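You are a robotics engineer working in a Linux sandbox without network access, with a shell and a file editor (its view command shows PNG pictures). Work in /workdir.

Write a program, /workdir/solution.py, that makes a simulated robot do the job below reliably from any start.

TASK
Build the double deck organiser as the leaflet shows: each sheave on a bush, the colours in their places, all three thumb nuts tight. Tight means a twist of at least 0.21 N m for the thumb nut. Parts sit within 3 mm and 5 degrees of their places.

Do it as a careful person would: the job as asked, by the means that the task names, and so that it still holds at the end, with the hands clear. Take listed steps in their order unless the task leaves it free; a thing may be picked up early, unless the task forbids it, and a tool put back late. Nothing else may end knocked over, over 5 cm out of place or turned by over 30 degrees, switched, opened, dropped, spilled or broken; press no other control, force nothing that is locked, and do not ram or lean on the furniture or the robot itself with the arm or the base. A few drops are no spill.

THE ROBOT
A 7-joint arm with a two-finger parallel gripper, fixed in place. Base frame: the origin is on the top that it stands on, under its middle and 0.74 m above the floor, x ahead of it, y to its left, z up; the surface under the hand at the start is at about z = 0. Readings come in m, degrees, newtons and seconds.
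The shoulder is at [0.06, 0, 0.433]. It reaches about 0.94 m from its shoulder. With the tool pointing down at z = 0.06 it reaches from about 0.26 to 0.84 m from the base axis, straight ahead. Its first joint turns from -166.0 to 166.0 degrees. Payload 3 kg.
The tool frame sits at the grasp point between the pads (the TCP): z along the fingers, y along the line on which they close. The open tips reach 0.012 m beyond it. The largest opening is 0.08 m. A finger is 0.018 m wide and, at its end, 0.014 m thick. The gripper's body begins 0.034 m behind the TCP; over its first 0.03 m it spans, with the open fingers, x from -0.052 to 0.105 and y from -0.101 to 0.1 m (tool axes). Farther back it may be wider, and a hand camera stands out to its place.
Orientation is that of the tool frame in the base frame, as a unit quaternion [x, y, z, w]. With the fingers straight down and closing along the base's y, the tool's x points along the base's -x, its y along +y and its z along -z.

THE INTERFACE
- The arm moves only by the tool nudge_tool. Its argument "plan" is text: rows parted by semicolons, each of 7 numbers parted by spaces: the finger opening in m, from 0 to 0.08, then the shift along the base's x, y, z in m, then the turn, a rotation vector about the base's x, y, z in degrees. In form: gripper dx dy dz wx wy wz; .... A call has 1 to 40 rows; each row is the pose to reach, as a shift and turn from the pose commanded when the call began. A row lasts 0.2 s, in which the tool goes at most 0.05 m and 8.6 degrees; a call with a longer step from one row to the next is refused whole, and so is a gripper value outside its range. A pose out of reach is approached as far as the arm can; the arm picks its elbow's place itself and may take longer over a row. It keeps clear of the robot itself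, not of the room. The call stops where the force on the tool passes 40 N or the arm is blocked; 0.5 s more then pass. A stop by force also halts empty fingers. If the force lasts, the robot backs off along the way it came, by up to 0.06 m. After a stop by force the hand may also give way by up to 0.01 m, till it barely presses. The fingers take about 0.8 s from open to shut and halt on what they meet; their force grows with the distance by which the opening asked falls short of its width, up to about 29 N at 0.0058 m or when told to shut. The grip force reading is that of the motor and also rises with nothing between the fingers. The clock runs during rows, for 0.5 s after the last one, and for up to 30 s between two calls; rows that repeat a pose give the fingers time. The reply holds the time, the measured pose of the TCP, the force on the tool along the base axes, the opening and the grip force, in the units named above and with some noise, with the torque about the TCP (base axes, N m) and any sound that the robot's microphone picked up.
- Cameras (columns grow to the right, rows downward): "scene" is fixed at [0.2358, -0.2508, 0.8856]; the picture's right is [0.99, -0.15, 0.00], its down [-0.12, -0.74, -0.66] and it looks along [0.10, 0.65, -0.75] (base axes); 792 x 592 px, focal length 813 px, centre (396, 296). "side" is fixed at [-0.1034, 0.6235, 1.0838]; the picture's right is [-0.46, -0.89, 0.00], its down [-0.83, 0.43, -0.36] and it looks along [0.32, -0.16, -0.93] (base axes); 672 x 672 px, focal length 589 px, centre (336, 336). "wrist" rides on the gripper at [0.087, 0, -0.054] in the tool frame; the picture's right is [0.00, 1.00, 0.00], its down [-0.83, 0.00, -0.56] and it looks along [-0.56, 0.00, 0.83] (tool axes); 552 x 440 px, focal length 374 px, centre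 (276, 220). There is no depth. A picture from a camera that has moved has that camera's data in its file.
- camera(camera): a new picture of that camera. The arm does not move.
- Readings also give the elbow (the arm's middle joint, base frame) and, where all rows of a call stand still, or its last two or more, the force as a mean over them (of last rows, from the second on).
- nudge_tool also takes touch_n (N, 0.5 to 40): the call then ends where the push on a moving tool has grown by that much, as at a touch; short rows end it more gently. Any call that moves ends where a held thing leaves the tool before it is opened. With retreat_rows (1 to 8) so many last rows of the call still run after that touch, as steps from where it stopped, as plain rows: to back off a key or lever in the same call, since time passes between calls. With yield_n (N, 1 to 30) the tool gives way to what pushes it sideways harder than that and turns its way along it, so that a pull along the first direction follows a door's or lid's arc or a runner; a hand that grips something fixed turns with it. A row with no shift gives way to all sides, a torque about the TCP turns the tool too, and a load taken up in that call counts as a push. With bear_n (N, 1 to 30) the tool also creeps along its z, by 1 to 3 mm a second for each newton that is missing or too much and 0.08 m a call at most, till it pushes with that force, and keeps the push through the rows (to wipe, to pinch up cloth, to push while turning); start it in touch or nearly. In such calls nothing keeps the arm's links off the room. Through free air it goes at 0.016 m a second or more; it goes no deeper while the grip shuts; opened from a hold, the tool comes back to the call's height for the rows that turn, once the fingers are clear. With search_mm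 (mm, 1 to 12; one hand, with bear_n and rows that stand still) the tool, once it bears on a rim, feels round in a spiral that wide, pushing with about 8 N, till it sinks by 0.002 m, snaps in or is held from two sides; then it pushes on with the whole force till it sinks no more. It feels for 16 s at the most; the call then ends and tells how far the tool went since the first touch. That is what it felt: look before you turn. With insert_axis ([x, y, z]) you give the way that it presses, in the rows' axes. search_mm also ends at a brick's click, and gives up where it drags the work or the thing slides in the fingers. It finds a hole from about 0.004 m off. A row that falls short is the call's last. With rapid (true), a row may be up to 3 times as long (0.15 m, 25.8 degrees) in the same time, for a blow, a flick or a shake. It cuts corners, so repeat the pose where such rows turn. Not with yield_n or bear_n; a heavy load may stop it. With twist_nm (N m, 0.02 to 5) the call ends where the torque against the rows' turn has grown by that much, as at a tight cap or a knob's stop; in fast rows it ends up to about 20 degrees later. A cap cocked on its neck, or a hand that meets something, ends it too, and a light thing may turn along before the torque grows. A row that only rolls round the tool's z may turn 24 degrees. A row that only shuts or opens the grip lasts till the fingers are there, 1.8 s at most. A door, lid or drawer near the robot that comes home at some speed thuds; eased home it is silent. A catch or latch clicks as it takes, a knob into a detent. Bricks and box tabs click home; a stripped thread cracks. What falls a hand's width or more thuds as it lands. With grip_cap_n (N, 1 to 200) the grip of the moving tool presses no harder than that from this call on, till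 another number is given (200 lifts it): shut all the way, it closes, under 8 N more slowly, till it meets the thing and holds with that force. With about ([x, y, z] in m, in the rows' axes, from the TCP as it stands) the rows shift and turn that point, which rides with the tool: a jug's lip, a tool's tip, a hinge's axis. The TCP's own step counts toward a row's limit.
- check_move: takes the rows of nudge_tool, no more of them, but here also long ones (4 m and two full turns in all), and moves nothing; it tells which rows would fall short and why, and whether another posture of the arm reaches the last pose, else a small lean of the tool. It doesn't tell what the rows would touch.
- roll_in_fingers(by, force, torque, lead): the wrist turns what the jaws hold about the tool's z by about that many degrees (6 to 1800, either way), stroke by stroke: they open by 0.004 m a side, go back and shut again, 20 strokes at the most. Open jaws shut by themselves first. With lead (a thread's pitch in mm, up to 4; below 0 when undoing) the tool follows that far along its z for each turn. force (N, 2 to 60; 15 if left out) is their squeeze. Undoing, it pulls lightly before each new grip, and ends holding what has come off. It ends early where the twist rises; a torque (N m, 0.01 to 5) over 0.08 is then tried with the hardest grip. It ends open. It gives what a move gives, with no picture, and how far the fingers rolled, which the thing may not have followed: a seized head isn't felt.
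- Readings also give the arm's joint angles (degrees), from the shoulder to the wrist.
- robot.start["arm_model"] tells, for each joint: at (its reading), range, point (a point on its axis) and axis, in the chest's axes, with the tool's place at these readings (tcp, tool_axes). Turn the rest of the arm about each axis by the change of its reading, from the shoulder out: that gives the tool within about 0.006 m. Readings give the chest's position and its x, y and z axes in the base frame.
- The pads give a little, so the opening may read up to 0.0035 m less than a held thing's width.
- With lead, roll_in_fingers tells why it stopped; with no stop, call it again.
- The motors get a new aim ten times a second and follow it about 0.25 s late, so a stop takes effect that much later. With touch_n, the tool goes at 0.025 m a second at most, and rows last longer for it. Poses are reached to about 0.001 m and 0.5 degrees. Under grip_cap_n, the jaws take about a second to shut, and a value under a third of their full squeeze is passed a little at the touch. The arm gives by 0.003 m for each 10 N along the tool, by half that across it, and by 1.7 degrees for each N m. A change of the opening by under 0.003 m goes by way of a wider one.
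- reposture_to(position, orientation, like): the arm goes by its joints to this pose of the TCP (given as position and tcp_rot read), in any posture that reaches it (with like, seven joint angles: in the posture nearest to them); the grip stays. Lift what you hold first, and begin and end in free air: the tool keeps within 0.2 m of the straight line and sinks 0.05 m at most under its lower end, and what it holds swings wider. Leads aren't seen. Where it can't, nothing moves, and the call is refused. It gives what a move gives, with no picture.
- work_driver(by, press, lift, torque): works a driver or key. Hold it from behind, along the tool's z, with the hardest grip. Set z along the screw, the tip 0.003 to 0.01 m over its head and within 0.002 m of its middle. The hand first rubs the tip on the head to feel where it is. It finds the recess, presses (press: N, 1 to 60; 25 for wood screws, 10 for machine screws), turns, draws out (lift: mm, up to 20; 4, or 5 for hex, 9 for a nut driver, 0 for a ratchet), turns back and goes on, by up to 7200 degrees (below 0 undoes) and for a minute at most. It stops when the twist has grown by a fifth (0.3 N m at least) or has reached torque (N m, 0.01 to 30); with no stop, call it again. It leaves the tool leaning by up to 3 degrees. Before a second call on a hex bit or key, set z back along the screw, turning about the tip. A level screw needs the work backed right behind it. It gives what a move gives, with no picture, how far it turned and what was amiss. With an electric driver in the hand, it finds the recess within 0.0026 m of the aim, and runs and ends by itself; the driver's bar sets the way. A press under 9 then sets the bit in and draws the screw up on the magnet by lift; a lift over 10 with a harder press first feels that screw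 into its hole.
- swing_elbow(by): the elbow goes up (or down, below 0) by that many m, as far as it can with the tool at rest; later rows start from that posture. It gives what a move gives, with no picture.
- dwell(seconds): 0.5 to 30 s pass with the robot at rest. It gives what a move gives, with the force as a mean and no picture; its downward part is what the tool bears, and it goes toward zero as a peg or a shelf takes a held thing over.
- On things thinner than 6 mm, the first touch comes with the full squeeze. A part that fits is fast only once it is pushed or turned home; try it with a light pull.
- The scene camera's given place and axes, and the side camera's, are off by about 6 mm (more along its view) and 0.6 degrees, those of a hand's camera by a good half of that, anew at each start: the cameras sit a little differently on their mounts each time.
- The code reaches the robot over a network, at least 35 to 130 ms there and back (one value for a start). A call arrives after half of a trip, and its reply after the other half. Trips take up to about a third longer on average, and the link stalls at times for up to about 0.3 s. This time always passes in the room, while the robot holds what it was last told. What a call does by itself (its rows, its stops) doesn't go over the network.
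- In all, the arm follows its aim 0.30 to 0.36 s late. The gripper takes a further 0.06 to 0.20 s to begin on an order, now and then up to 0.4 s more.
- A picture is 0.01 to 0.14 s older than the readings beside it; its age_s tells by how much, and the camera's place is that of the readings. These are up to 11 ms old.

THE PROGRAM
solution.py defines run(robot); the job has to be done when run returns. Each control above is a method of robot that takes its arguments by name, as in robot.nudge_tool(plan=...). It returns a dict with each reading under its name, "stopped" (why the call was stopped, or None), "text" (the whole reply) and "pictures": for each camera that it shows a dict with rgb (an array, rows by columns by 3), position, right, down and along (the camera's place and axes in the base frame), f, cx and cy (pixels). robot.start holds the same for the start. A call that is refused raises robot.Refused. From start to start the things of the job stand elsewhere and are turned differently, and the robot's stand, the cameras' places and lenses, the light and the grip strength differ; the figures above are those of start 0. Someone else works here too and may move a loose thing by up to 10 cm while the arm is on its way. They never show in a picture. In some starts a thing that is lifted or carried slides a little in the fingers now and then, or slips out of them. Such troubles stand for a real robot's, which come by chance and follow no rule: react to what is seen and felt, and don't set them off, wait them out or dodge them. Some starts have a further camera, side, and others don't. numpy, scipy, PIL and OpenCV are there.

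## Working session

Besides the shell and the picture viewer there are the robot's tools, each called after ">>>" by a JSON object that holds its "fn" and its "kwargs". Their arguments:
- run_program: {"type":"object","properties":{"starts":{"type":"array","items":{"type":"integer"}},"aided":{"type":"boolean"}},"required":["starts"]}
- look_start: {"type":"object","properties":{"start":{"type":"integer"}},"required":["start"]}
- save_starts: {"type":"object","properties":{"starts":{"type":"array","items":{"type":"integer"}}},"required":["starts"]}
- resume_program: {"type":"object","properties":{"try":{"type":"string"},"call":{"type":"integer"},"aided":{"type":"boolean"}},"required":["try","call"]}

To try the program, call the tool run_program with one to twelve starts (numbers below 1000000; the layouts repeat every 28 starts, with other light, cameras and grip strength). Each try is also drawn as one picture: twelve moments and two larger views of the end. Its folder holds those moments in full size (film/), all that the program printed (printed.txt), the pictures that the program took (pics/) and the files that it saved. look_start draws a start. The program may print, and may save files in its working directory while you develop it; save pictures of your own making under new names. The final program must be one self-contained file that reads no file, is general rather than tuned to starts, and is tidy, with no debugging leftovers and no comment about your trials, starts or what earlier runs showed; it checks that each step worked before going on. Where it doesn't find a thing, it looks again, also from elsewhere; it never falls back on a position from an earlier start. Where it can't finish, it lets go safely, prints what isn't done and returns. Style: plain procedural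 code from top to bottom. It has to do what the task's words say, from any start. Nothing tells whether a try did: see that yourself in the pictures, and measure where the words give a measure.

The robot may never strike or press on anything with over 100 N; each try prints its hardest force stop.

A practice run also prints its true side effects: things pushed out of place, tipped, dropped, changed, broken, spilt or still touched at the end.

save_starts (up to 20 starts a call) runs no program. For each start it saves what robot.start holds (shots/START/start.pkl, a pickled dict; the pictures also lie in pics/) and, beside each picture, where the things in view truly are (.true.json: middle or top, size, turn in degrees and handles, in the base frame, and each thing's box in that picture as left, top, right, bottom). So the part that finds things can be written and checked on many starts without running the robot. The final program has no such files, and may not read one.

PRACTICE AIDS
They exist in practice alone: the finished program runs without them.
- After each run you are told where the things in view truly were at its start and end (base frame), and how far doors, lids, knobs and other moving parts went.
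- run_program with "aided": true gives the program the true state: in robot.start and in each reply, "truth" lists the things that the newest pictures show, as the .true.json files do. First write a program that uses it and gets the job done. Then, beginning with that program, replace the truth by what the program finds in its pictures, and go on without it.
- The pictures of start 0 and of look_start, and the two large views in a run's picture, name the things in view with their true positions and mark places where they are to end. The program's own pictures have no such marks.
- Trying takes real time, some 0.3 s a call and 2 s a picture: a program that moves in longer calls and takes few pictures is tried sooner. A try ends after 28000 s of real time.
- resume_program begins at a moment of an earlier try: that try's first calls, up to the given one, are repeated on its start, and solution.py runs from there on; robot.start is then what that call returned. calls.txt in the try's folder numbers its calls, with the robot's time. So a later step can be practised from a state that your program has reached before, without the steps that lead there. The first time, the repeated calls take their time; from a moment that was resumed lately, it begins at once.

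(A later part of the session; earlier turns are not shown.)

```bash
cd /workdir; cat src/i_work.py
```

```text
# ---------------------------------------------------------------- keeping track of the parts

def forget(job, part):
    job["parts"] = [other for other in job["parts"] if other is not part]


def surplus(job, name):
    return sum(part["name"] == name for part in job["parts"]) - sum(step[0] == name for step in job["steps"])


def missing(job, name):
    return surplus(job, name) < 0


def level_finds(job, views, centre, half, with_plates):
    """The parts that these views show standing level round a place, unless something hides them."""
    found = find_rings(views, centre, half, 0.001, job["tint"])
    if with_plates:
        found += find_plates(views, centre, half, 0.002, job["tint"])
    heights, eyes = solid_heights(dict(job, parts=[])), np.array([view["eye"] for view in views])
    return [part for part in sift_finds(job, found) if in_sight(job["room"], heights, eyes, part["at"] + 0.014 * UP).any()]


def update_parts(job, views, found):
    """Forget the parts that have left their places or were mistaken, and take in the finds that make up for missing ones."""
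    for part in job["parts"]:
        table, seen = table_votes(views, 0.7 * body(part)[None] + 0.3 * part["at"])
        rivals = [other["name"] for other in found if overlap(part, other)]
        doubted = table.sum() > 0.3 * seen.sum() + 3 or part["name"] in rivals
        mistaken = surplus(job, part["name"]) > 0 and any(missing(job, name) for name in rivals)
        if mistaken or doubted and pin_down(views, part, 0.004)["score"] < 0.35:
            forget(job, part)
    for part in found:
        if missing(job, part["name"]) and not any(overlap(part, other) for other in job["parts"]):
            job["parts"].append(part)


def floor_for(job, kind):
    """How high the solid things stand, but for those that fit into a part's bore."""
    bore = PLATE_HOLE if kind == "plate" else RINGS[kind][1]
    return cv2.morphologyEx(solid_heights(job).clip(0), cv2.MORPH_OPEN, disc(int(bore / CELL) + 1))


def could_lie(job, kind, places):
    """For each place, whether a part's middle could be there: clear of the solid things, and borne by something."""
    under = cells(job["room"], places)
    support = cv2.dilate(height_map(job).clip(0) * (job["room"]["fixed"] < 0), disc(15))[under]
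    return ((places[:, 2] > floor_for(job, kind)[under] + HEIGHT[kind] / 2 - 0.003)
            & (places[:, 2] < support + WIDTH[kind] / 2 + 0.005) & (np.hypot(*places[:, :2].T) < 0.95))


def believable(job, views, found, least):
    """The finds that fit the pictures and what is known of the table; of those in one place, the best."""
    kind, fitting, kept = found[0]["kind"], [], []
    floor = cv2.erode(floor_for(job, kind), disc(2))
    floor[np.isclose(floor, STAND[1][2])] = 0.0  # the stand overhangs the table
    for part, possible in zip(found, could_lie(job, kind, np.array([part["at"] for part in found]))):
        sunk = np.mean(body(part)[:, 2] < floor[cells(job["room"], body(part))] - 0.003)
        if possible and sunk < 0.06 and part["score"] > least + 0.15 * (kind == "plate"):
            fitting.append(part)
    for part in fitting:
        near = [other for other in fitting if np.linalg.norm(part["at"] - other["at"]) < 0.012]
        if part is near[0] and any(has_its_colour(views, other) for other in near):
            kept.append(part)
    return kept


def without_false_edges(job, view, kind, target):
    """The view without what could pass for a part: the leaflets for a plate; long edges and its likes for a ring."""
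    if kind == "plate":
        return without_hidden(job["room"], cv2.dilate(job["room"]["fixed"], disc(5)) + 0.008, view, 0.0)
    view = dict(without_long_edges(view, kind, target), telling=np.uint8(view["free"]))
    for part in job["parts"]:
        if part["kind"] == kind or part["name"] == LOOKS_LIKE.get(kind):
            discount([view], body(part))
    return dict(view, free=view["telling"] > 0)


def find_fallen(job, views, name, centre):
    """The likeliest parts of this name round a place, in any pose."""
    kind = name.split()[-1]
    grid = level_grid(centre, 0.1 if kind == "plate" else 0.22, 0.004, HEIGHT[kind] / 2)
    spots = (grid[:, :, None] + np.arange(0.0, 0.095, 0.004)[:, None] * UP).reshape(-1, 3)
    spots = spots[could_lie(job, kind, spots) & ~job["room"]["foreign"][cells(job["room"], spots)]]
    if not len(spots):
        return []
    views = [without_false_edges(job, view, kind, centre) for view in views]
    if kind == "plate":
        found = believable(job, views, find_poses(views, name, *poses_on_holes(views, job["base"], centre)), 0.3)
        if found:
            return found
    else:
        spots = spots[np.argsort(-roundness(views, kind, spots))[:{"bush": 3000, "nut": 5000, "sheave": 15000}[kind]]]
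    poses = scattered_poses(kind, spots, min(40000 + 10 * len(spots), 160000), job["base"][2], 20.0)
    return believable(job, views, find_poses(views, name, *poses), 0.3)


def refit(job, views, part):
    """The whole pose of a part, from close views of where it was expected. None if it is not there."""
    spots = part["at"] + np.mgrid[-3:4, -3:4, -3:4].reshape(3, -1).T * 0.004
    views = [without_false_edges(job, view, part["kind"], part["at"]) for view in views]
    views = [without_hidden(job["room"], solid_heights(job), view, part["at"][2]) for view in views]
    poses = scattered_poses(part["kind"], spots, 12000, bearing(part["axes"][:, 0]), 3.0)
    found = believable(job, views, find_poses(views, part["name"], *poses), 0.4 - 0.04 * job["searches"])
    return dict(found[0], tries=part["tries"]) if found else None


def inspect(job, part):
    """Look at a part closely from three sides. None if it is not there."""
    forget(job, part)
    views = look_round(job, part["at"], part["at"][2] + 0.17, 3)
    seen = refit(job, views, part) if views else None
    trace(job, "inspect", views=[views], part=part, seen=seen, name=part["name"], parts=job["parts"], built=job["built"])
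    if seen:
        job["parts"].append(seen)
        update_rack(job["room"], views, seen)
    return seen


def search_places(job, centre):
    """Places to look at, from a centre outward over the table."""
    grid = level_grid(centre, 0.6, 0.2, 0.008, job["base"][2]).reshape(-1, 3)
    under = cells(job["room"], grid)
    near_table = cv2.dilate((job["room"]["bare"] & job["room"]["open"]).astype(np.uint8), disc(40))[under]
    heights = solid_heights(job)[under]
    places = grid[(near_table > 0) & (heights < 0.1) & (np.linalg.norm(grid[:, :2] - job["base"][:2], axis=1) < 0.55)]
    return [np.r_[centre[:2], 0.008], *sorted(places, key=lambda place: np.linalg.norm(place[:2] - centre[:2]))[:14]]


def search(job, name):
    """Look for a part where it was last, and then farther off. None if it is nowhere to be seen."""
    centre = job["base"] if job["lost"] is None else job["lost"]
    job["lost"], ruled_out = None, []
    set_fingers(job, 0.08)
    for place in search_places(job, centre):
        place[2] += np.clip(height_map(job)[cells(job["room"], place)], 0.0, STUD_TOP)
        views = look_round(job, place, 0.32, 3)
        if not views:
            continue
        known = [id(part) for part in job["parts"]]
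        update_parts(job, views, level_finds(job, views, place, 0.26, "plate" in name))
        for fallen in (False, True):
            if fallen:
                candidates = find_fallen(job, views, name, place)
            else:
                candidates = [part for part in job["parts"] if part["name"] == name and id(part) not in known]
            trace(job, "search", views=[views], found=candidates, name=name, place=np.round(place, 3), parts=job["parts"], built=job["built"])
            for candidate in candidates[:3]:
                forget(job, candidate)
                if all(np.linalg.norm(candidate["at"] - other) > 0.008 for other in ruled_out + job["out of reach"]):
                    part = inspect(job, candidate)
                    if part:
                        return part
                    ruled_out.append(candidate["at"])
    job["searches"] += 1
    return None


def look_from_above(job, part):
    """The part as the camera shows it from over the grip. None unless that is plainly it."""
    views = [view_with_table(job)]
    seen = pin_down(views, part, 0.006)
    trace(job, "close", views=[views], part=part, seen=seen, shift=np.round(1e3 * (seen["at"] - part["at"]), 1))
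    if seen["score"] < 0.55 or not has_its_colour(views, seen):
        return None
    forget(job, part)
    job["parts"].append(seen)
    return seen


def next_part(job, name, stud):
    """The part of this name to deal with next, freshly seen from close by. None if it is not found."""
    alike = [part for part in job["parts"] if part["name"] == name]
    if missing(job, name) and (job["lost"] is not None or not alike):
        part = search(job, name)
        return part if part and stud_through(job, part) in (None, stud) else None
    if not alike:
        return None
    part = min(alike, key=lambda part: ({stud: 0, None: 1}.get(stud_through(job, part), 2), 0.5 * part["sure"]
                                        + 0.1 * part["tries"] + np.linalg.norm(part["at"][:2] - job["base"][:2])))
    choice = part["sure"] and hover_to_grip(job, part)
    seen = (choice and not choice["hidden"] and look_from_above(job, part)) or inspect(job, part)
    job["lost"] = None if seen else part["at"]
    return seen


# ---------------------------------------------------------------- picking up and setting down

def grips_stud(job):
    """Whether the fingers have shut on a bare stud, as they do when a part slides down it."""
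    tips = job["reading"]["position"] - TIP * UP
    off = min(np.hypot(*(on_base(job["base"], [stud, 0, 0]) - tips)[:2]) for stud in STUDS)
    return job["reading"]["opening"] < 0.011 and off < 0.015 and tips[2] < STUD_TOP + 0.002


def holds(job):
    return job["reading"]["opening"] > 0.003 and not grips_stud(job)


def holds_squarely(job):
    return job["held"]["square"] and abs(job["reading"]["opening"] + 0.001 - job["held"]["width"]) < 0.003


def held_part(job):
    """The held part, where the fingers have it now."""
    held, axes = job["held"], measured_axes(job)
    return dict(held["part"], at=job["reading"]["position"] + axes @ held["offset"], axes=axes @ held["axes"])


def let_go(job):
    job["held"] = None
    set_fingers(job, min(job["reading"]["opening"] + 0.009, 0.08))


def check_for_loss(job, stuck=False):
    if job["held"] and (stuck or not holds(job)):
        print("the", job["held"]["part"]["name"], "is stuck" if stuck else "left the fingers")
        trace(job, "LOSS", name=job["held"]["part"]["name"], pose=np.round(job["pose"], 3), stuck=stuck)
        job["lost"] = job["pose"][:3].copy()
        let_go(job)


def lower(job, pose, touch, step):
    """Go down to a pose, or till something is in the way. True if the tool got there."""
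    return move(job, pose, step, touch_n=touch) or job["pose"][2] < pose[2] + 0.001


def rise_to(job, height):
    for _ in range(2):
        if job["pose"][2] < height - 0.002:
            move(job, lifted(job["pose"], height), 0.02)
            check_for_loss(job, stuck="force" in (job["reading"]["stopped"] or ""))


def view_of_hand(job):
    view = take_view(job)
    view["free"][:] = True
    return view


def close_on(job, part, width, square):
    """Shut the fingers on a part and note where it is between them. True if they hold it."""
    if abs(set_fingers(job, 0.0) + 0.001 - width) > (0.003 if square else 0.005):
        set_fingers(job, min(max(width, job["reading"]["opening"]) + 0.008, 0.08))
        return False
    axes = measured_axes(job)
    offset = (part["at"] - job["reading"]["position"]) @ axes * [1, 0, 1]
    job["held"] = {"part": part, "offset": offset, "axes": axes.T @ part["axes"], "width": width, "square": square,
                   "points": (body(part) - part["at"]) @ axes + offset, "grip": job["pose"].copy(),
                   "lean": lean_in_hand(part, job["pose"][None])[0]}
    if square:
        job["held"]["axes"] = TOOL_DOWN
    return True


def check_grip(job):
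    """See where along the pads the part has come to lie."""
    view, expected = view_of_hand(job), held_part(job)
    seen = pin_down([view], expected, 0.006)
    shift = (seen["at"] - expected["at"]) @ measured_axes(job) * (seen["score"] > 0.35)
    trace(job, "inhand", view=view, part=expected, shift=np.round(1e3 * shift, 2), score=round(seen["score"], 2))
    job["held"]["seen"] = job["held"]["offset"] + shift
    job["held"]["offset"][0] += shift[0] * (1.0 if abs(shift[0]) > 0.0012 else 0.5)


def check_slide(job):
    """See whether the part has slid down between the pads, and allow for it."""
    view, part = view_of_hand(job), held_part(job)
    drops = np.arange(-0.001, 0.012, 0.00025)
    places = job["reading"]["position"] + measured_axes(job) @ job["held"]["seen"] - drops[:, None] * UP
    scores = pose_scores([view], part["kind"], places, np.tile(part["axes"], (len(drops), 1, 1)), False)
    trace(job, "slide", view=view, part=part, drop=round(1e3 * drops[scores.argmax()], 2), score=round(scores.max(), 2))
    if scores.max() > 0.3 and drops[scores.argmax()] > 0.0008:
        job["held"]["offset"][2] += drops[scores.argmax()]


def hover_over(job, choices):
    """Go over the best of these choices with the fingers opened to suit. None if there is none."""
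    if choices and choices[0]["opening"] < job["opening"] - 0.0005:
        set_fingers(job, choices[0]["opening"])
    choice = go_to_best(job, choices, HOVER)
    if choice and abs(job["opening"] - choice["opening"]) > 0.0005:
        set_fingers(job, choice["opening"])
    return choice


def hover_to_grip(job, part):
    plain = [choice for choice in grip_choices(job, part, False) if choice["cost"] < 5.5 and choice["square"]]
    return hover_over(job, plain) or hover_over(job, grip_choices(job, part, True))


def drag(job, part):
    """Draw a part out of a place where the fingers cannot get round it. False if no finger can reach it."""
    choice = hover_over(job, drag_choices(job, part)) or hover_over(job, drag_choices(job, part, slack=1))
    trace(job, "drag", name=part["name"], choice=choice)
    if not choice:
        return False
    pose = choice["pose"]
    job["failed"].append(pose)
    lower(job, shifted(pose, 0.02 * UP), 4.0, 0.02)
    if not move(job, shifted(pose, -0.004 * UP), 0.002, touch_n=3.0) and job["pose"][2] < pose[2] + 0.015:
        start = job["pose"].copy()
        send(job, np.array([shifted(start, share * choice["way"]) for share in np.linspace(0, 1, 40)]),
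             bear_n=3.0, insert_axis=[0.0, 0.0, -1.0], touch_n=15.0)
        adopt_measured_pose(job)
        part["at"] = part["at"] + (job["pose"] - start)[:3] * [1, 1, 0]
    rise_to(job, pose[2] + HOVER)
    return True


def draw_from_under_stand(job):
    """Take a held part that reaches under the rim of the robot's stand out sideways."""
    points = body(held_part(job))
    low, high = np.array(STAND) + [[-0.006], [0.006]]
    if ((points > low) & (points < high))[:, :2].all(axis=1).any() and points[:, 2].max() < low[2]:
        ways = np.r_[np.diag(high - points.min(axis=0))[:2], np.diag(low - points.max(axis=0))[:2]]
        for shift in (min(0.02, low[2] - points[:, 2].max()) * UP, min(ways, key=np.linalg.norm)):
            move(job, shifted(job["pose"], shift), 0.005, touch_n=5.0)


def pick(job, part):
    """Grip and lift a part, or draw it into the open where that cannot be done or keeps failing. True if it is held."""
    loose = stud_through(job, part) is None
    dragged = loose and len(job["failed"]) % 4 == 3 and drag(job, part)
    choice = not dragged and hover_to_grip(job, part)
    part["sure"], part["tries"] = False, part["tries"] + 1
    if not choice:
        if loose and not dragged and not drag(job, part) and part["tries"] > 2:
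            forget(job, part)
            job["out of reach"].append(part["at"])
        return False
    pose = choice["pose"]
    trace(job, "grip", name=part["name"], cost=round(choice["cost"], 1), width=choice["width"], opening=round(choice["opening"], 3), square=choice["square"], pose=np.round(pose, 4))
    if (lower(job, shifted(pose, 0.02 * UP), 6.0, 0.02) and lower(job, pose, 4.0, 0.005)
            and close_on(job, part, choice["width"], choice["square"])):
        forget(job, part)
        if choice["square"]:
            check_grip(job)
        draw_from_under_stand(job)
    else:
        job["failed"].append(pose)
    rise_to(job, pose[2] + HOVER)
    return job["held"] is not None


def set_down(job):
    """Put the held part on a clear spot of the table or, failing that, back where it was."""
    choice = go_to_best(job, set_down_choices(job), 0.05)
    if not choice and holds(job):
        choice = go_to_best(job, [{"pose": job["held"]["grip"]}], HOVER)
    trace(job, "setdown", choice=choice, lean=round(job["held"]["lean"]))
    if choice and lower(job, shifted(choice["pose"], 0.015 * UP), 6.0, 0.015):
        lower(job, shifted(choice["pose"], -0.002 * UP), 3.0, 0.003)
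    check_for_loss(job)
    if choice and job["held"]:
        job["parts"].append(held_part(job))
        let_go(job)
    rise_to(job, 0.1)


# ---------------------------------------------------------------- putting the parts in their places

def over_stud(job, stud, height, offset):
    """Poses with a point of the tool at a height on a stud's line and the jaws across the row, the nearer first."""
    place = on_base(job["base"], [stud, 0.0, height])
    yaws = yaw_within_range(job["base"][2] + np.array([0.0, 180.0]), place)
    costs = abs(yaws - job["pose"][3]) + 9 * (abs(yaws - bearing(place) - np.mean(YAW_RANGE)) - 125).clip(0)
    poses = [np.r_[place, yaw, 0.0, 0.0] for yaw in yaws[np.argsort(costs)]]
    return [shifted(pose, -tool_axes(pose) @ offset) for pose in poses]


def go_over_stud(job, stud, height, offset):
    return go_to_best(job, [{"pose": pose} for pose in over_stud(job, stud, height, offset)], 0.0) is not None


def held_foot(job):
    """The middle of the held part's underside, in the tool's frame."""
    return job["held"]["offset"] + HEIGHT[job["held"]["part"]["kind"]] / 2 * UP


def underside(job):
    return job["reading"]["position"][2] - held_foot(job)[2]


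def bring_over(job, stud):
    """Carry the held part to just over its stud. True if it is still squarely in the hand."""
    if not (holds_squarely(job) and go_over_stud(job, stud, STUD_TOP + 0.018, held_foot(job)) and holds_squarely(job)):
        return False
    check_slide(job)
    lower(job, over_stud(job, stud, STUD_TOP + 0.004, held_foot(job))[0], 6.0, 0.006)
    return holds_squarely(job)


def rub(job):
    """Bear on the held part and work it about a little."""
    angles = np.linspace(0, 6 * np.pi, 36)
    wobble = np.zeros((len(angles), 6))
    wobble[:, 0], wobble[:, 1], wobble[:, 3] = 0.0012 * np.cos(angles), 0.0012 * np.sin(angles), 0.8 * np.sin(1.7 * angles)
    send(job, job["pose"] + abs(np.sin(angles / 6))[:, None] ** 0.5 * wobble, bear_n=8.0)


def resists_pull(job):
    return not move(job, shifted(job["pose"], 0.008 * UP), 0.002, touch_n=8.0) and holds_squarely(job)


def feel_down(job, stud, seat):
    """Feel the held part down its stud, working it free where it catches. True if it is well on."""
    kind = job["held"]["part"]["kind"]
    floor = max(NUT_START if kind == "nut" else seat, LOWEST_TCP - held_foot(job)[2])
    on = {"nut": NUT_START + 0.002, "sheave": seat + HEIGHT["bush"] - 0.004}.get(kind, STUD_TOP - 0.01)
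    goal = over_stud(job, stud, floor - 0.001, held_foot(job))[0]
    catches = 0
    while catches < 4 and holds_squarely(job) and underside(job) > floor + 0.002:
        before = underside(job)
        move(job, goal, 0.003, touch_n=8.0)
        trace(job, "insert", name=job["held"]["part"]["name"], under=round(underside(job), 4), force=job["reading"]["force"], off=np.round(1e3 * (job["reading"]["position"] - goal[:3]), 1))
        if holds_squarely(job) and underside(job) > max(before - 0.001, floor + 0.002):
            catches += 1
            if catches % 2:
                send(job, np.array([job["pose"]] * 3), bear_n=8.0, search_mm=2.0 if underside(job) < on else 5.0)
            else:
                rub(job)
            adopt_measured_pose(job)
            trace(job, "catch", n=catches, stopped=job["reading"]["stopped"], under=round(underside(job), 4))
        goal[:2] = job["pose"][:2]
    if grips_stud(job):
        print("the", kind, "slid from the fingers onto its stud")
        let_go(job)
        return True
    return holds_squarely(job) and (underside(job) < on or kind == "nut" and resists_pull(job))


def feel_top(job, part, stud, seat):
    """Press on a part with the finger tips, either side of the stud. How far is its top above where it belongs?"""
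    top = seat + HEIGHT[part["kind"]]
    pose = over_stud(job, stud, top - 0.003, TIP * UP)[0]
    rise_to(job, max(job["pose"][2], top + TIP) + 0.018)
    job["opening"] = 0.028 if part["kind"] == "sheave" else 0.0135
    move(job, np.r_[pose[:2], job["pose"][2], pose[3:]], 0.015)
    set_fingers(job, job["opening"])
    touched = not move(job, pose, 0.003, touch_n=6.0) or job["reading"]["force"][2] > 2.5
    excess = job["reading"]["position"][2] - TIP - top
    trace(job, "feel", name=part["name"], excess=round(1e3 * excess, 1), force=job["reading"]["force"], touched=touched)
    rise_to(job, max(STUD_TOP + 0.04, job["pose"][2] + 0.02))
    return excess if touched else -1.0


def grip_again(job, part, stud, height):
    """Take hold of a part that sits on its stud with its underside at this height."""
    kind = part["kind"]
    part = dict(part, at=on_base(job["base"], [stud, 0.0, height + HEIGHT[kind] / 2]), axes=turn_z(job["base"][2]))
    pose = over_stud(job, stud, max(height + 0.003 * (kind != "plate"), LOWEST_TCP - TIP), TIP * UP)[0]
    set_fingers(job, WIDTH[kind] + 0.014)
    move(job, np.r_[pose[:2], job["pose"][2], pose[3:]], 0.015)
    return lower(job, pose, 6.0, 0.005) and close_on(job, part, WIDTH[kind], True)


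def roll_nut(job, **how):
    """Turn the nut in the fingers. Why that ended early, or None."""
    job["reading"] = job["robot"].roll_in_fingers(force=25, **how)
    job["opening"] = job["reading"]["opening"]
    adopt_measured_pose(job)
    trace(job, "roll", rolled=job["reading"].get("fingers rolled"), stopped=job["reading"]["stopped"], pose=np.round(job["pose"], 4))
    return job["reading"]["stopped"]


def bears_twist(job, stud, seat, twist):
    """Grip the nut afresh and turn it on slowly. True if it resists with this twist."""
    set_fingers(job, 0.04)
    start = over_stud(job, stud, max(seat + 0.003, job["pose"][2] - TIP - 0.001), TIP * UP)[0] + [0, 0, 0, 16, 0, 0]
    if not move(job, start) or abs(set_fingers(job, 0.0) - WIDTH["nut"]) > 0.004:
        return False
    borne = job["reading"]["ft_torque"][2]
    send(job, job["pose"] - np.arange(1, 41)[:, None] * [0, 0, 0, 0.8, 0, 0], twist_nm=max(twist - borne, 0.02))
    trace(job, "twist", before=borne, turned=round(job["pose"][3] - start[3], 2), stopped=job["reading"]["stopped"], after=job["reading"]["ft_torque"][2])
    return "torque" in (job["reading"]["stopped"] or "")


def screw_down(job, stud, seat):
    """Run the held nut down its stud and tighten it. True if it then bears the twist."""
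    lowest = seat + held_foot(job)[2] - 0.0015
    job["held"] = None
    for _ in range(7):
        turn = (job["pose"][2] - lowest) * 1000 / PITCH * 360
        if roll_nut(job, by=float(np.clip(turn, 180, 1800)), torque=SEATING_TWIST, lead=PITCH if turn > 0 else 0.1):
            break
    return any(bears_twist(job, stud, seat, twist) for twist in TWISTS)


def settle(job, part, stud, seat):
    """Leave a part on its stud and check it, taking it again if it is not home. True once it is."""
    nut = part["kind"] == "nut"
    for tries_left in (3, 2, 1, 0):
        tight = nut and job["held"] is not None and screw_down(job, stud, seat)
        let_go(job)
        excess = feel_top(job, part, stud, seat)
        if abs(excess) < 0.0013 and tight == nut:
            home = on_base(job["base"], [stud, 0.0, seat + HEIGHT[part["kind"]] / 2])
            job["built"].append(body(dict(part, at=home, axes=turn_z(job["base"][2]))))
            return True
        if not tries_left or excess < -0.002 or not grip_again(job, part, stud, seat + excess):
            break
        if tight:
            roll_nut(job, by=-900, lead=-PITCH)
            set_fingers(job, 0.0)
        if not feel_down(job, stud, seat):
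            break
    if not job["held"]:
        job["lost"] = job["pose"][:3].copy()
    return False


def put_on(job, part, stud, seat):
    """One try at getting a part from where it is to its place. True if it is felt to sit there."""
    if stud_through(job, part) == stud and part["axes"][2, 2] > 0.85:
        if not go_over_stud(job, stud, STUD_TOP + 0.035, TIP * UP):
            return False
        forget(job, part)
    elif not (pick(job, part) and bring_over(job, stud) and feel_down(job, stud, seat)):
        return False
    return settle(job, part, stud, seat)


def fit(job, name, stud, seat):
    """Put a part of this name in its place. False if that fails time and again."""
    job.update({"failed": [], "out of reach": [], "searches": 0})
    for _ in range(40):
        part = next_part(job, name, stud)
        if part and put_on(job, part, stud, seat):
            return True
        check_for_loss(job)
        rise_to(job, STUD_TOP + 0.04)
        if job["held"]:
            set_down(job)
        if job["held"] or job["searches"] == 3:
            break
    return False


def get_to_know(job):
    """Find the base, the room round it and the parts. False if the base is not clearly seen."""
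    base = locate_base(job)
    if base is None:
        return False
    wide, close = survey(job, base, WIDE_LOOKS), survey(job, base, CLOSE_LOOKS)
    matches = match_features(wide + close)
    if len(matches) < 5:
        return False
    job["mount"], base, support = calibrate(wide + close, matches, base)
    if support < 300:
        return False
    job["base"] = base = face_label(wide + close, base)
    job["tint"] = table = table_tint(wide + close, base)
    job["room"] = room = map_room(wide, matches, base, table)
    found = find_rings(wide, base, 0.55, 0.001, table) + find_plates(wide, base, 0.45, 0.002, table)
    job["parts"] = [dict(part, sure=True) for part in sift_finds(job, found)]
    map_other_things(room, wide, base, job["parts"])
    job["built"] = [on_base(base, block((-x, -y, 0), (x, y, z), 0.05)) for x, y, z in (WOOD, BED)]
    room["studs"] = heights_of(room, [on_base(base, drum(0.004, 0.0, STUD_TOP, 0.004) + [stud, 0, 0]) for stud in STUDS])
    trace(job, "survey", base=np.round(base, 4), support=support, n=len(job["parts"]), views=(wide, close), room=job["room"], parts=job["parts"], mount=job["mount"])
    return True


def build(job):
    if any(get_to_know(job) for _ in range(3)):
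        while job["steps"] and fit(job, *job["steps"][0]):
            job["steps"].pop(0)


def leave(job):
    if job["held"]:
        set_down(job)
    if job["held"]:
        lower(job, shifted(job["pose"], -job["pose"][2] * UP), 3.0, 0.005)
        let_go(job)
    rise_to(job, 0.2)


def run(robot):
    steps = [(name, stud, seat) for names, seat in LAYERS for name, stud in zip(names, STUDS if len(names) == 3 else [0.0])]
    job = {"robot": robot, "reading": robot.start, "opening": 0.08, "mount": np.zeros(6), "steps": steps,
           "held": None, "lost": None, "failed": []}
    adopt_measured_pose(job)
    for stage in (build, leave):
        try:
            stage(job)
        except robot.Refused as refusal:
            print("the robot refused a call:", refusal)
    print("not done: " + ", ".join(step[0] for step in steps) if steps else "the organiser is built and its nuts are tight")
```

View /workdir/runs/040_start229/film.png

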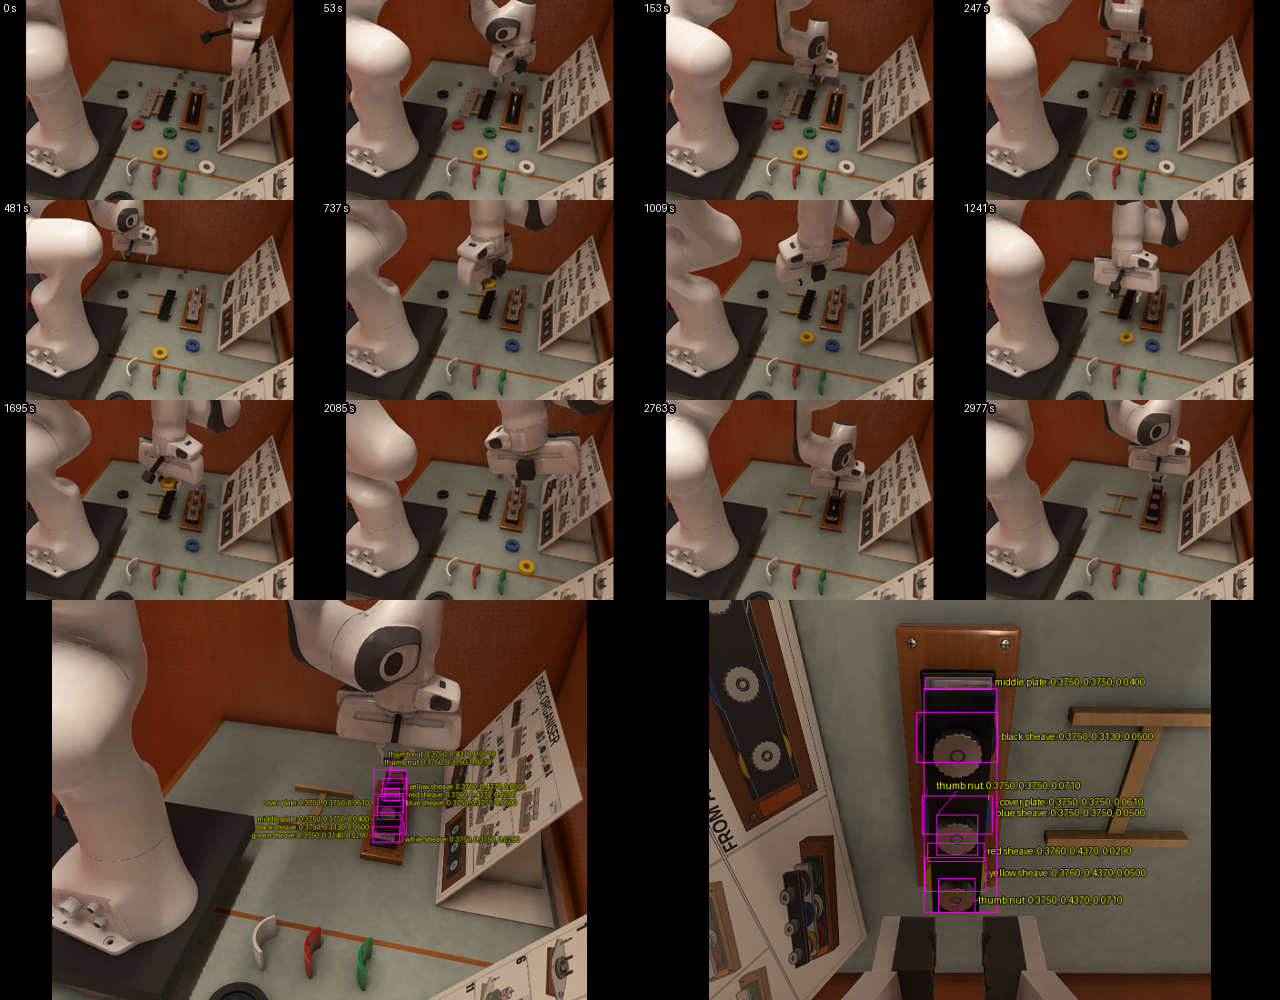

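```bash
cd /workdir; cat src/a_head.py src/b_move.py
```

```text
"""Build the double deck organiser: bushes, sheaves, two plates and three thumb nuts.

The wrist camera finds the base, the parts and what stands in the way. Each part is
looked at closely, gripped, felt onto its stud and checked before the next one. A part
that has fallen is searched for, set upright on a clear spot and taken from there.

Lengths are in metres and angles in degrees. A pose is (x, y, z, yaw, roll, tilt): the
tool points down, turned by yaw; roll lifts one finger, and tilt leans the tool about the
line on which the fingers close. A part has its middle "at" and "axes", with z along its bore.
"""
import cv2
import numpy as np
from scipy import ndimage
from scipy.optimize import least_squares
from scipy.spatial.transform import Rotation

UP = np.array([0.0, 0.0, 1.0])
TOOL_DOWN = np.diag([-1.0, 1.0, -1.0])

# The base, in its own frame: x along the studs toward the orange label.
WOOD = (0.119, 0.039, 0.016)  # half length, half width, top
BED = (0.0946, 0.0246, 0.022)
BED_EDGE = (0.0178, 0.0203)  # heights of its outline on a side that faces the camera, and on one that does not
LABEL_X = 0.108
STUDS = (0.062, 0.0, -0.062)
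STUD_TOP = 0.080

CAMERA_IN_TOOL = np.array([0.0866, 0.0, -0.0532])
CAMERA_AXES = np.array([[0.0, -0.8262, -0.5634], [1.0, 0.0, 0.0], [0.0, -0.5634, 0.8262]])
YAW_RANGE = (-100.0, 190.0)  # what the last joint allows, counted from the tool's bearing
HIGH, NEAR = 0.40, 0.36  # height and radius at which the arm may swing before it knows the room

WIDE_LOOKS = ((-0.42, 0.14, 0.45, -30, 5), (-0.33, 0.17, 0.45, -5, 3), (-0.28, 0.06, 0.46, -10, 20),
              (-0.12, -0.19, 0.46, 0, 25), (0.10, -0.20, 0.46, 0, 25), (0.10, 0.03, 0.46, 0, 25),
              (-0.12, 0.03, 0.46, 0, 25), (0.0, 0.17, 0.44, 10, 0), (0.14, -0.16, 0.45, 90, 12),
              (-0.04, -0.16, 0.46, 175, 15), (0.14, 0.0, 0.45, 80, 12))
CLOSE_LOOKS = ((0.0, 0.0, 0.30, 90, 15), (-0.02, 0.0, 0.22, 90, 10), (0.0, 0.0, 0.22, 45, 5),
               (0.0, 0.0, 0.24, 0, 25), (0.0, 0.0, 0.22, -40, 5), (0.0, 0.0, 0.19, -85, 0), (0.0, 0.0, 0.19, 95, 0))

RINGS = {"bush": (0.010, 0.0045, 0.015), "sheave": (0.025, 0.0105, 0.014),
         "nut": (0.014, 0.004, 0.015)}  # radius, bore radius, height
PLATE = (0.095, 0.020, 0.006)  # half length, half width, thickness
PLATE_HOLE = 0.005
COLLAR = (0.009, 0.005)  # under the nut's head: radius, height
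WIDTH = {"plate": 2 * PLATE[1], **{kind: 2 * sizes[0] for kind, sizes in RINGS.items()}}
HEIGHT = {"plate": PLATE[2], **{kind: sizes[2] for kind, sizes in RINGS.items()}}
CHAMFERS = {"bush": 0.0012, "sheave": 0.0008, "nut": 0.0004, "plate": 0.0008}  # edges show so far below the top
RACK_TOP = 0.014
HUES = {"red": 0.0, "yellow": 45.0, "green": 135.0, "blue": 215.0}
VIVIDNESS = {"red": 1.75, "yellow": 1.6, "green": 1.15, "blue": 1.33}  # least ratio of strongest to weakest channel
LOOKS_LIKE = {"bush": "yellow sheave", "nut": "white sheave"}
CELL = 0.002
BOARD_TOP, BOARD_DEPTH = 0.29, 0.19  # a leaflet's easel; what stands behind it cannot be seen
STAND = ((-0.20, -0.135, 0.06), (0.146, 0.212, 0.102))  # corners of the slab under the robot
COLUMN = 0.085  # radius of the robot under its shoulder
WALL_GAP = 0.011  # from the table's edge to the wall behind it
WORK_AREA = (0.43, 0.48)  # how far from the base its parts can lie

# The hand, in the tool's frame: corners of boxes, and how thick a finger is up from its tip.
HAND = (((-0.022, -0.104, -0.100), (0.022, 0.101, -0.035)), ((-0.032, -0.075, -0.100), (0.032, 0.075, -0.060)),
        ((-0.052, -0.016, -0.085), (-0.030, 0.016, -0.045)), ((0.030, -0.012, -0.100), (0.090, 0.012, -0.075)),
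        ((-0.030, -0.085, -0.150), (0.030, -0.040, -0.105)))
CAMERA_BODY = ((-0.016, -0.011, -0.030), (0.016, 0.013, -0.002))
FINGER = ((0.012, 0.016), (0.0, 0.019), (-0.012, 0.023), (-0.024, 0.026))
TIP = 0.012
PAD = 0.006  # the point of the pads that is put on a part lies so far from the tips
SHOULDER = np.array([0.06, 0.0, 0.433])
EASY_REACH, FULL_REACH = (0.25, 0.68), (0.205, 0.716)  # from the shoulder to the wrist
MARGINS = (0.0008, 0.002, 0.004, 0.006, 0.008, 0.012)  # the least is only for a drag, which feels its way
HOVER = 0.085
TILTS = (0, 6, -6, 12, -12, 18, -18, 25, -25, 35, 43, 50)
ROLLS = (0, 6, -6, 12, -12, 20, -20, 28, -28)
STEEP_TILTS = (-32, -38, -44, 58, 66)  # these and the next only with a finger tip on top of a part
STEEP_ROLLS = (36, -36, 44, -44, 50, -50, 54, -54)
DRAGS = (0.012, 0.024, 0.036, 0.048)
TABLE_FRICTION = 0.35

# From the leaflet: each layer's parts from the orange label on, and the height at which they sit.
LAYERS = ((("bush",) * 3, 0.022), (("red sheave", "white sheave", "green sheave"), 0.022), (("middle plate",), 0.037),
          (("bush",) * 3, 0.043), (("yellow sheave", "blue sheave", "black sheave"), 0.043), (("cover plate",), 0.058),
          (("nut",) * 3, 0.064))
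LOWEST_TCP = STUD_TOP - 0.0335  # keeps the palm off the stud
NUT_START = 0.072
PITCH = 1.25
SEATING_TWIST = 0.18
TWISTS = (0.36, 0.36, 0.33, 0.30, 0.27, 0.25)  # N m, the lower ones for fingers that slip on the nut


# ---------------------------------------------------------------- moving the arm

def turn_z(angle):
    return Rotation.from_euler("z", angle, degrees=True).as_matrix()


def tool_axes(pose):
    """Rotation matrix of the tool at a pose, or matrices at an array of poses."""
    return Rotation.from_euler("ZXY", np.asarray(pose)[..., 3:], degrees=True).as_matrix() @ TOOL_DOWN


def bearing(point):
    return np.degrees(np.arctan2(point[1], point[0]))


def wrap(angle):
    return (angle + 180.0) % 360.0 - 180.0


def yaw_within_range(yaw, point):
    """The same yaw, counted so that the last joint stays nearest to its middle."""
    middle = bearing(point) + np.mean(YAW_RANGE)
    return middle + wrap(yaw - middle)


def yaws_round(point, first, step):
    """The yaws that the last joint allows at a point, in steps from the first."""
    yaws = yaw_within_range(first + np.arange(0.0, 360.0, step), point)
    return yaws[abs(yaws - bearing(point) - np.mean(YAW_RANGE)) < np.ptp(YAW_RANGE) / 2]


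def turned_poses(yaws, rolls, tilts):
    """Poses at the origin with every combination of these angles."""
    angles = np.stack(np.meshgrid(yaws, rolls, tilts), axis=-1).reshape(-1, 3)
    return np.column_stack([np.zeros(angles.shape), angles])


def shifted(pose, shift):
    return pose + np.r_[shift, 0.0, 0.0, 0.0]


def measured_axes(job):
    return Rotation.from_quat(job["reading"]["tcp_rot"]).as_matrix()


def adopt_measured_pose(job):
    """After a stop the commanded pose is no longer the one asked for."""
    reading = job["reading"]
    axes = measured_axes(job)
    yaw, roll, tilt = Rotation.from_matrix(axes @ TOOL_DOWN).as_euler("ZXY", degrees=True)
    by_joint = bearing(reading["position"]) - reading["joint angles"][6]
    job["pose"] = np.r_[reading["position"], by_joint + wrap(yaw - by_joint), roll, tilt]
    job["axes"] = axes
    job["settled"] = 1


def between(start, goal, shares):
    """Poses on the way from start to goal; long ways bend round the robot's stand."""
    shares = np.asarray(shares)[:, None]
    poses = start + shares * (goal - start)
    ends = np.array([[np.hypot(*p[:2]), np.radians(bearing(p))] for p in (start, goal)])
    if abs(ends[1, 1] - ends[0, 1]) > 0.35:
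        radius, angle = (ends[0] + shares * (ends[1] - ends[0])).T
        poses[:, 0], poses[:, 1] = radius * np.cos(angle), radius * np.sin(angle)
    return poses


def plan_text(job, poses):
    turns = Rotation.from_matrix(tool_axes(poses) @ job["axes"].T).as_rotvec(degrees=True)
    for before, turn in zip(turns, turns[1:]):
        if np.linalg.norm(turn - before) > 180:  # carry on past half a turn
            turn *= 1 - 360 / np.linalg.norm(turn)
    rows = np.column_stack([np.full(len(poses), job["opening"]), poses[:, :3] - job["pose"][:3], turns])
    return ";".join(" ".join(f"{value:.5f}" for value in row) for row in rows)


def send(job, poses, **options):
    """Run one call of rows. True if it ran to its end."""
    reading = job["robot"].nudge_tool(plan=plan_text(job, poses), **options)
    job["reading"] = reading
    miss = np.array(reading["position"]) - poses[-1, :3]
    if reading["stopped"] or "out of reach" in reading["text"]:
        adopt_measured_pose(job)
        return False
    moved = np.linalg.norm(poses[-1] - job["pose"]) > 1e-6
    job["pose"], job["axes"] = poses[-1].copy(), tool_axes(poses[-1])
    if moved and np.linalg.norm(reading["force"]) < 3.0 and np.linalg.norm(miss) < 0.008:
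        job["settled"] = min(job["settled"] + 1, 6)
        job["pose"][:3] += miss / job["settled"]
    return True


def move(job, goal, step=0.04, **options):
    """Go to a pose, starting and ending softly. True if nothing stopped the arm."""
    start = job["pose"].copy()
    way = between(start, goal, np.linspace(0, 1, 9))
    length = np.linalg.norm(np.diff(way[:, :3], axis=0), axis=1).max() * 8
    turn = np.linalg.norm(goal[3:] - start[3:])
    count = int(max(2, np.ceil(1.5 * max(length / step, turn / 7.5))))
    shares = np.arange(1, count + 1) / count
    poses = between(start, goal, shares ** 2 * (3 - 2 * shares))
    calls = int(np.ceil(max(count / 38, turn / 110)))
    return all(send(job, rows, **options) for rows in np.array_split(poses, calls))


def set_fingers(job, opening):
    job["opening"] = opening
    send(job, job["pose"][None])
    return job["reading"]["opening"]


def objection(job, waypoints):
    """Why the arm cannot follow these poses from where it is; empty if it can."""
    ends = [job["pose"], *waypoints]
    poses = []
    for start, goal in zip(ends, ends[1:]):
        count = 1 + int(max(np.linalg.norm(goal[:3] - start[:3]) / 0.15, abs(goal[3] - start[3]) / 50))
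        poses.extend(between(start, goal, np.arange(1, count + 1) / count))
    return job["robot"].check_move(plan=plan_text(job, np.array(poses))).get("would fall short", "")
```

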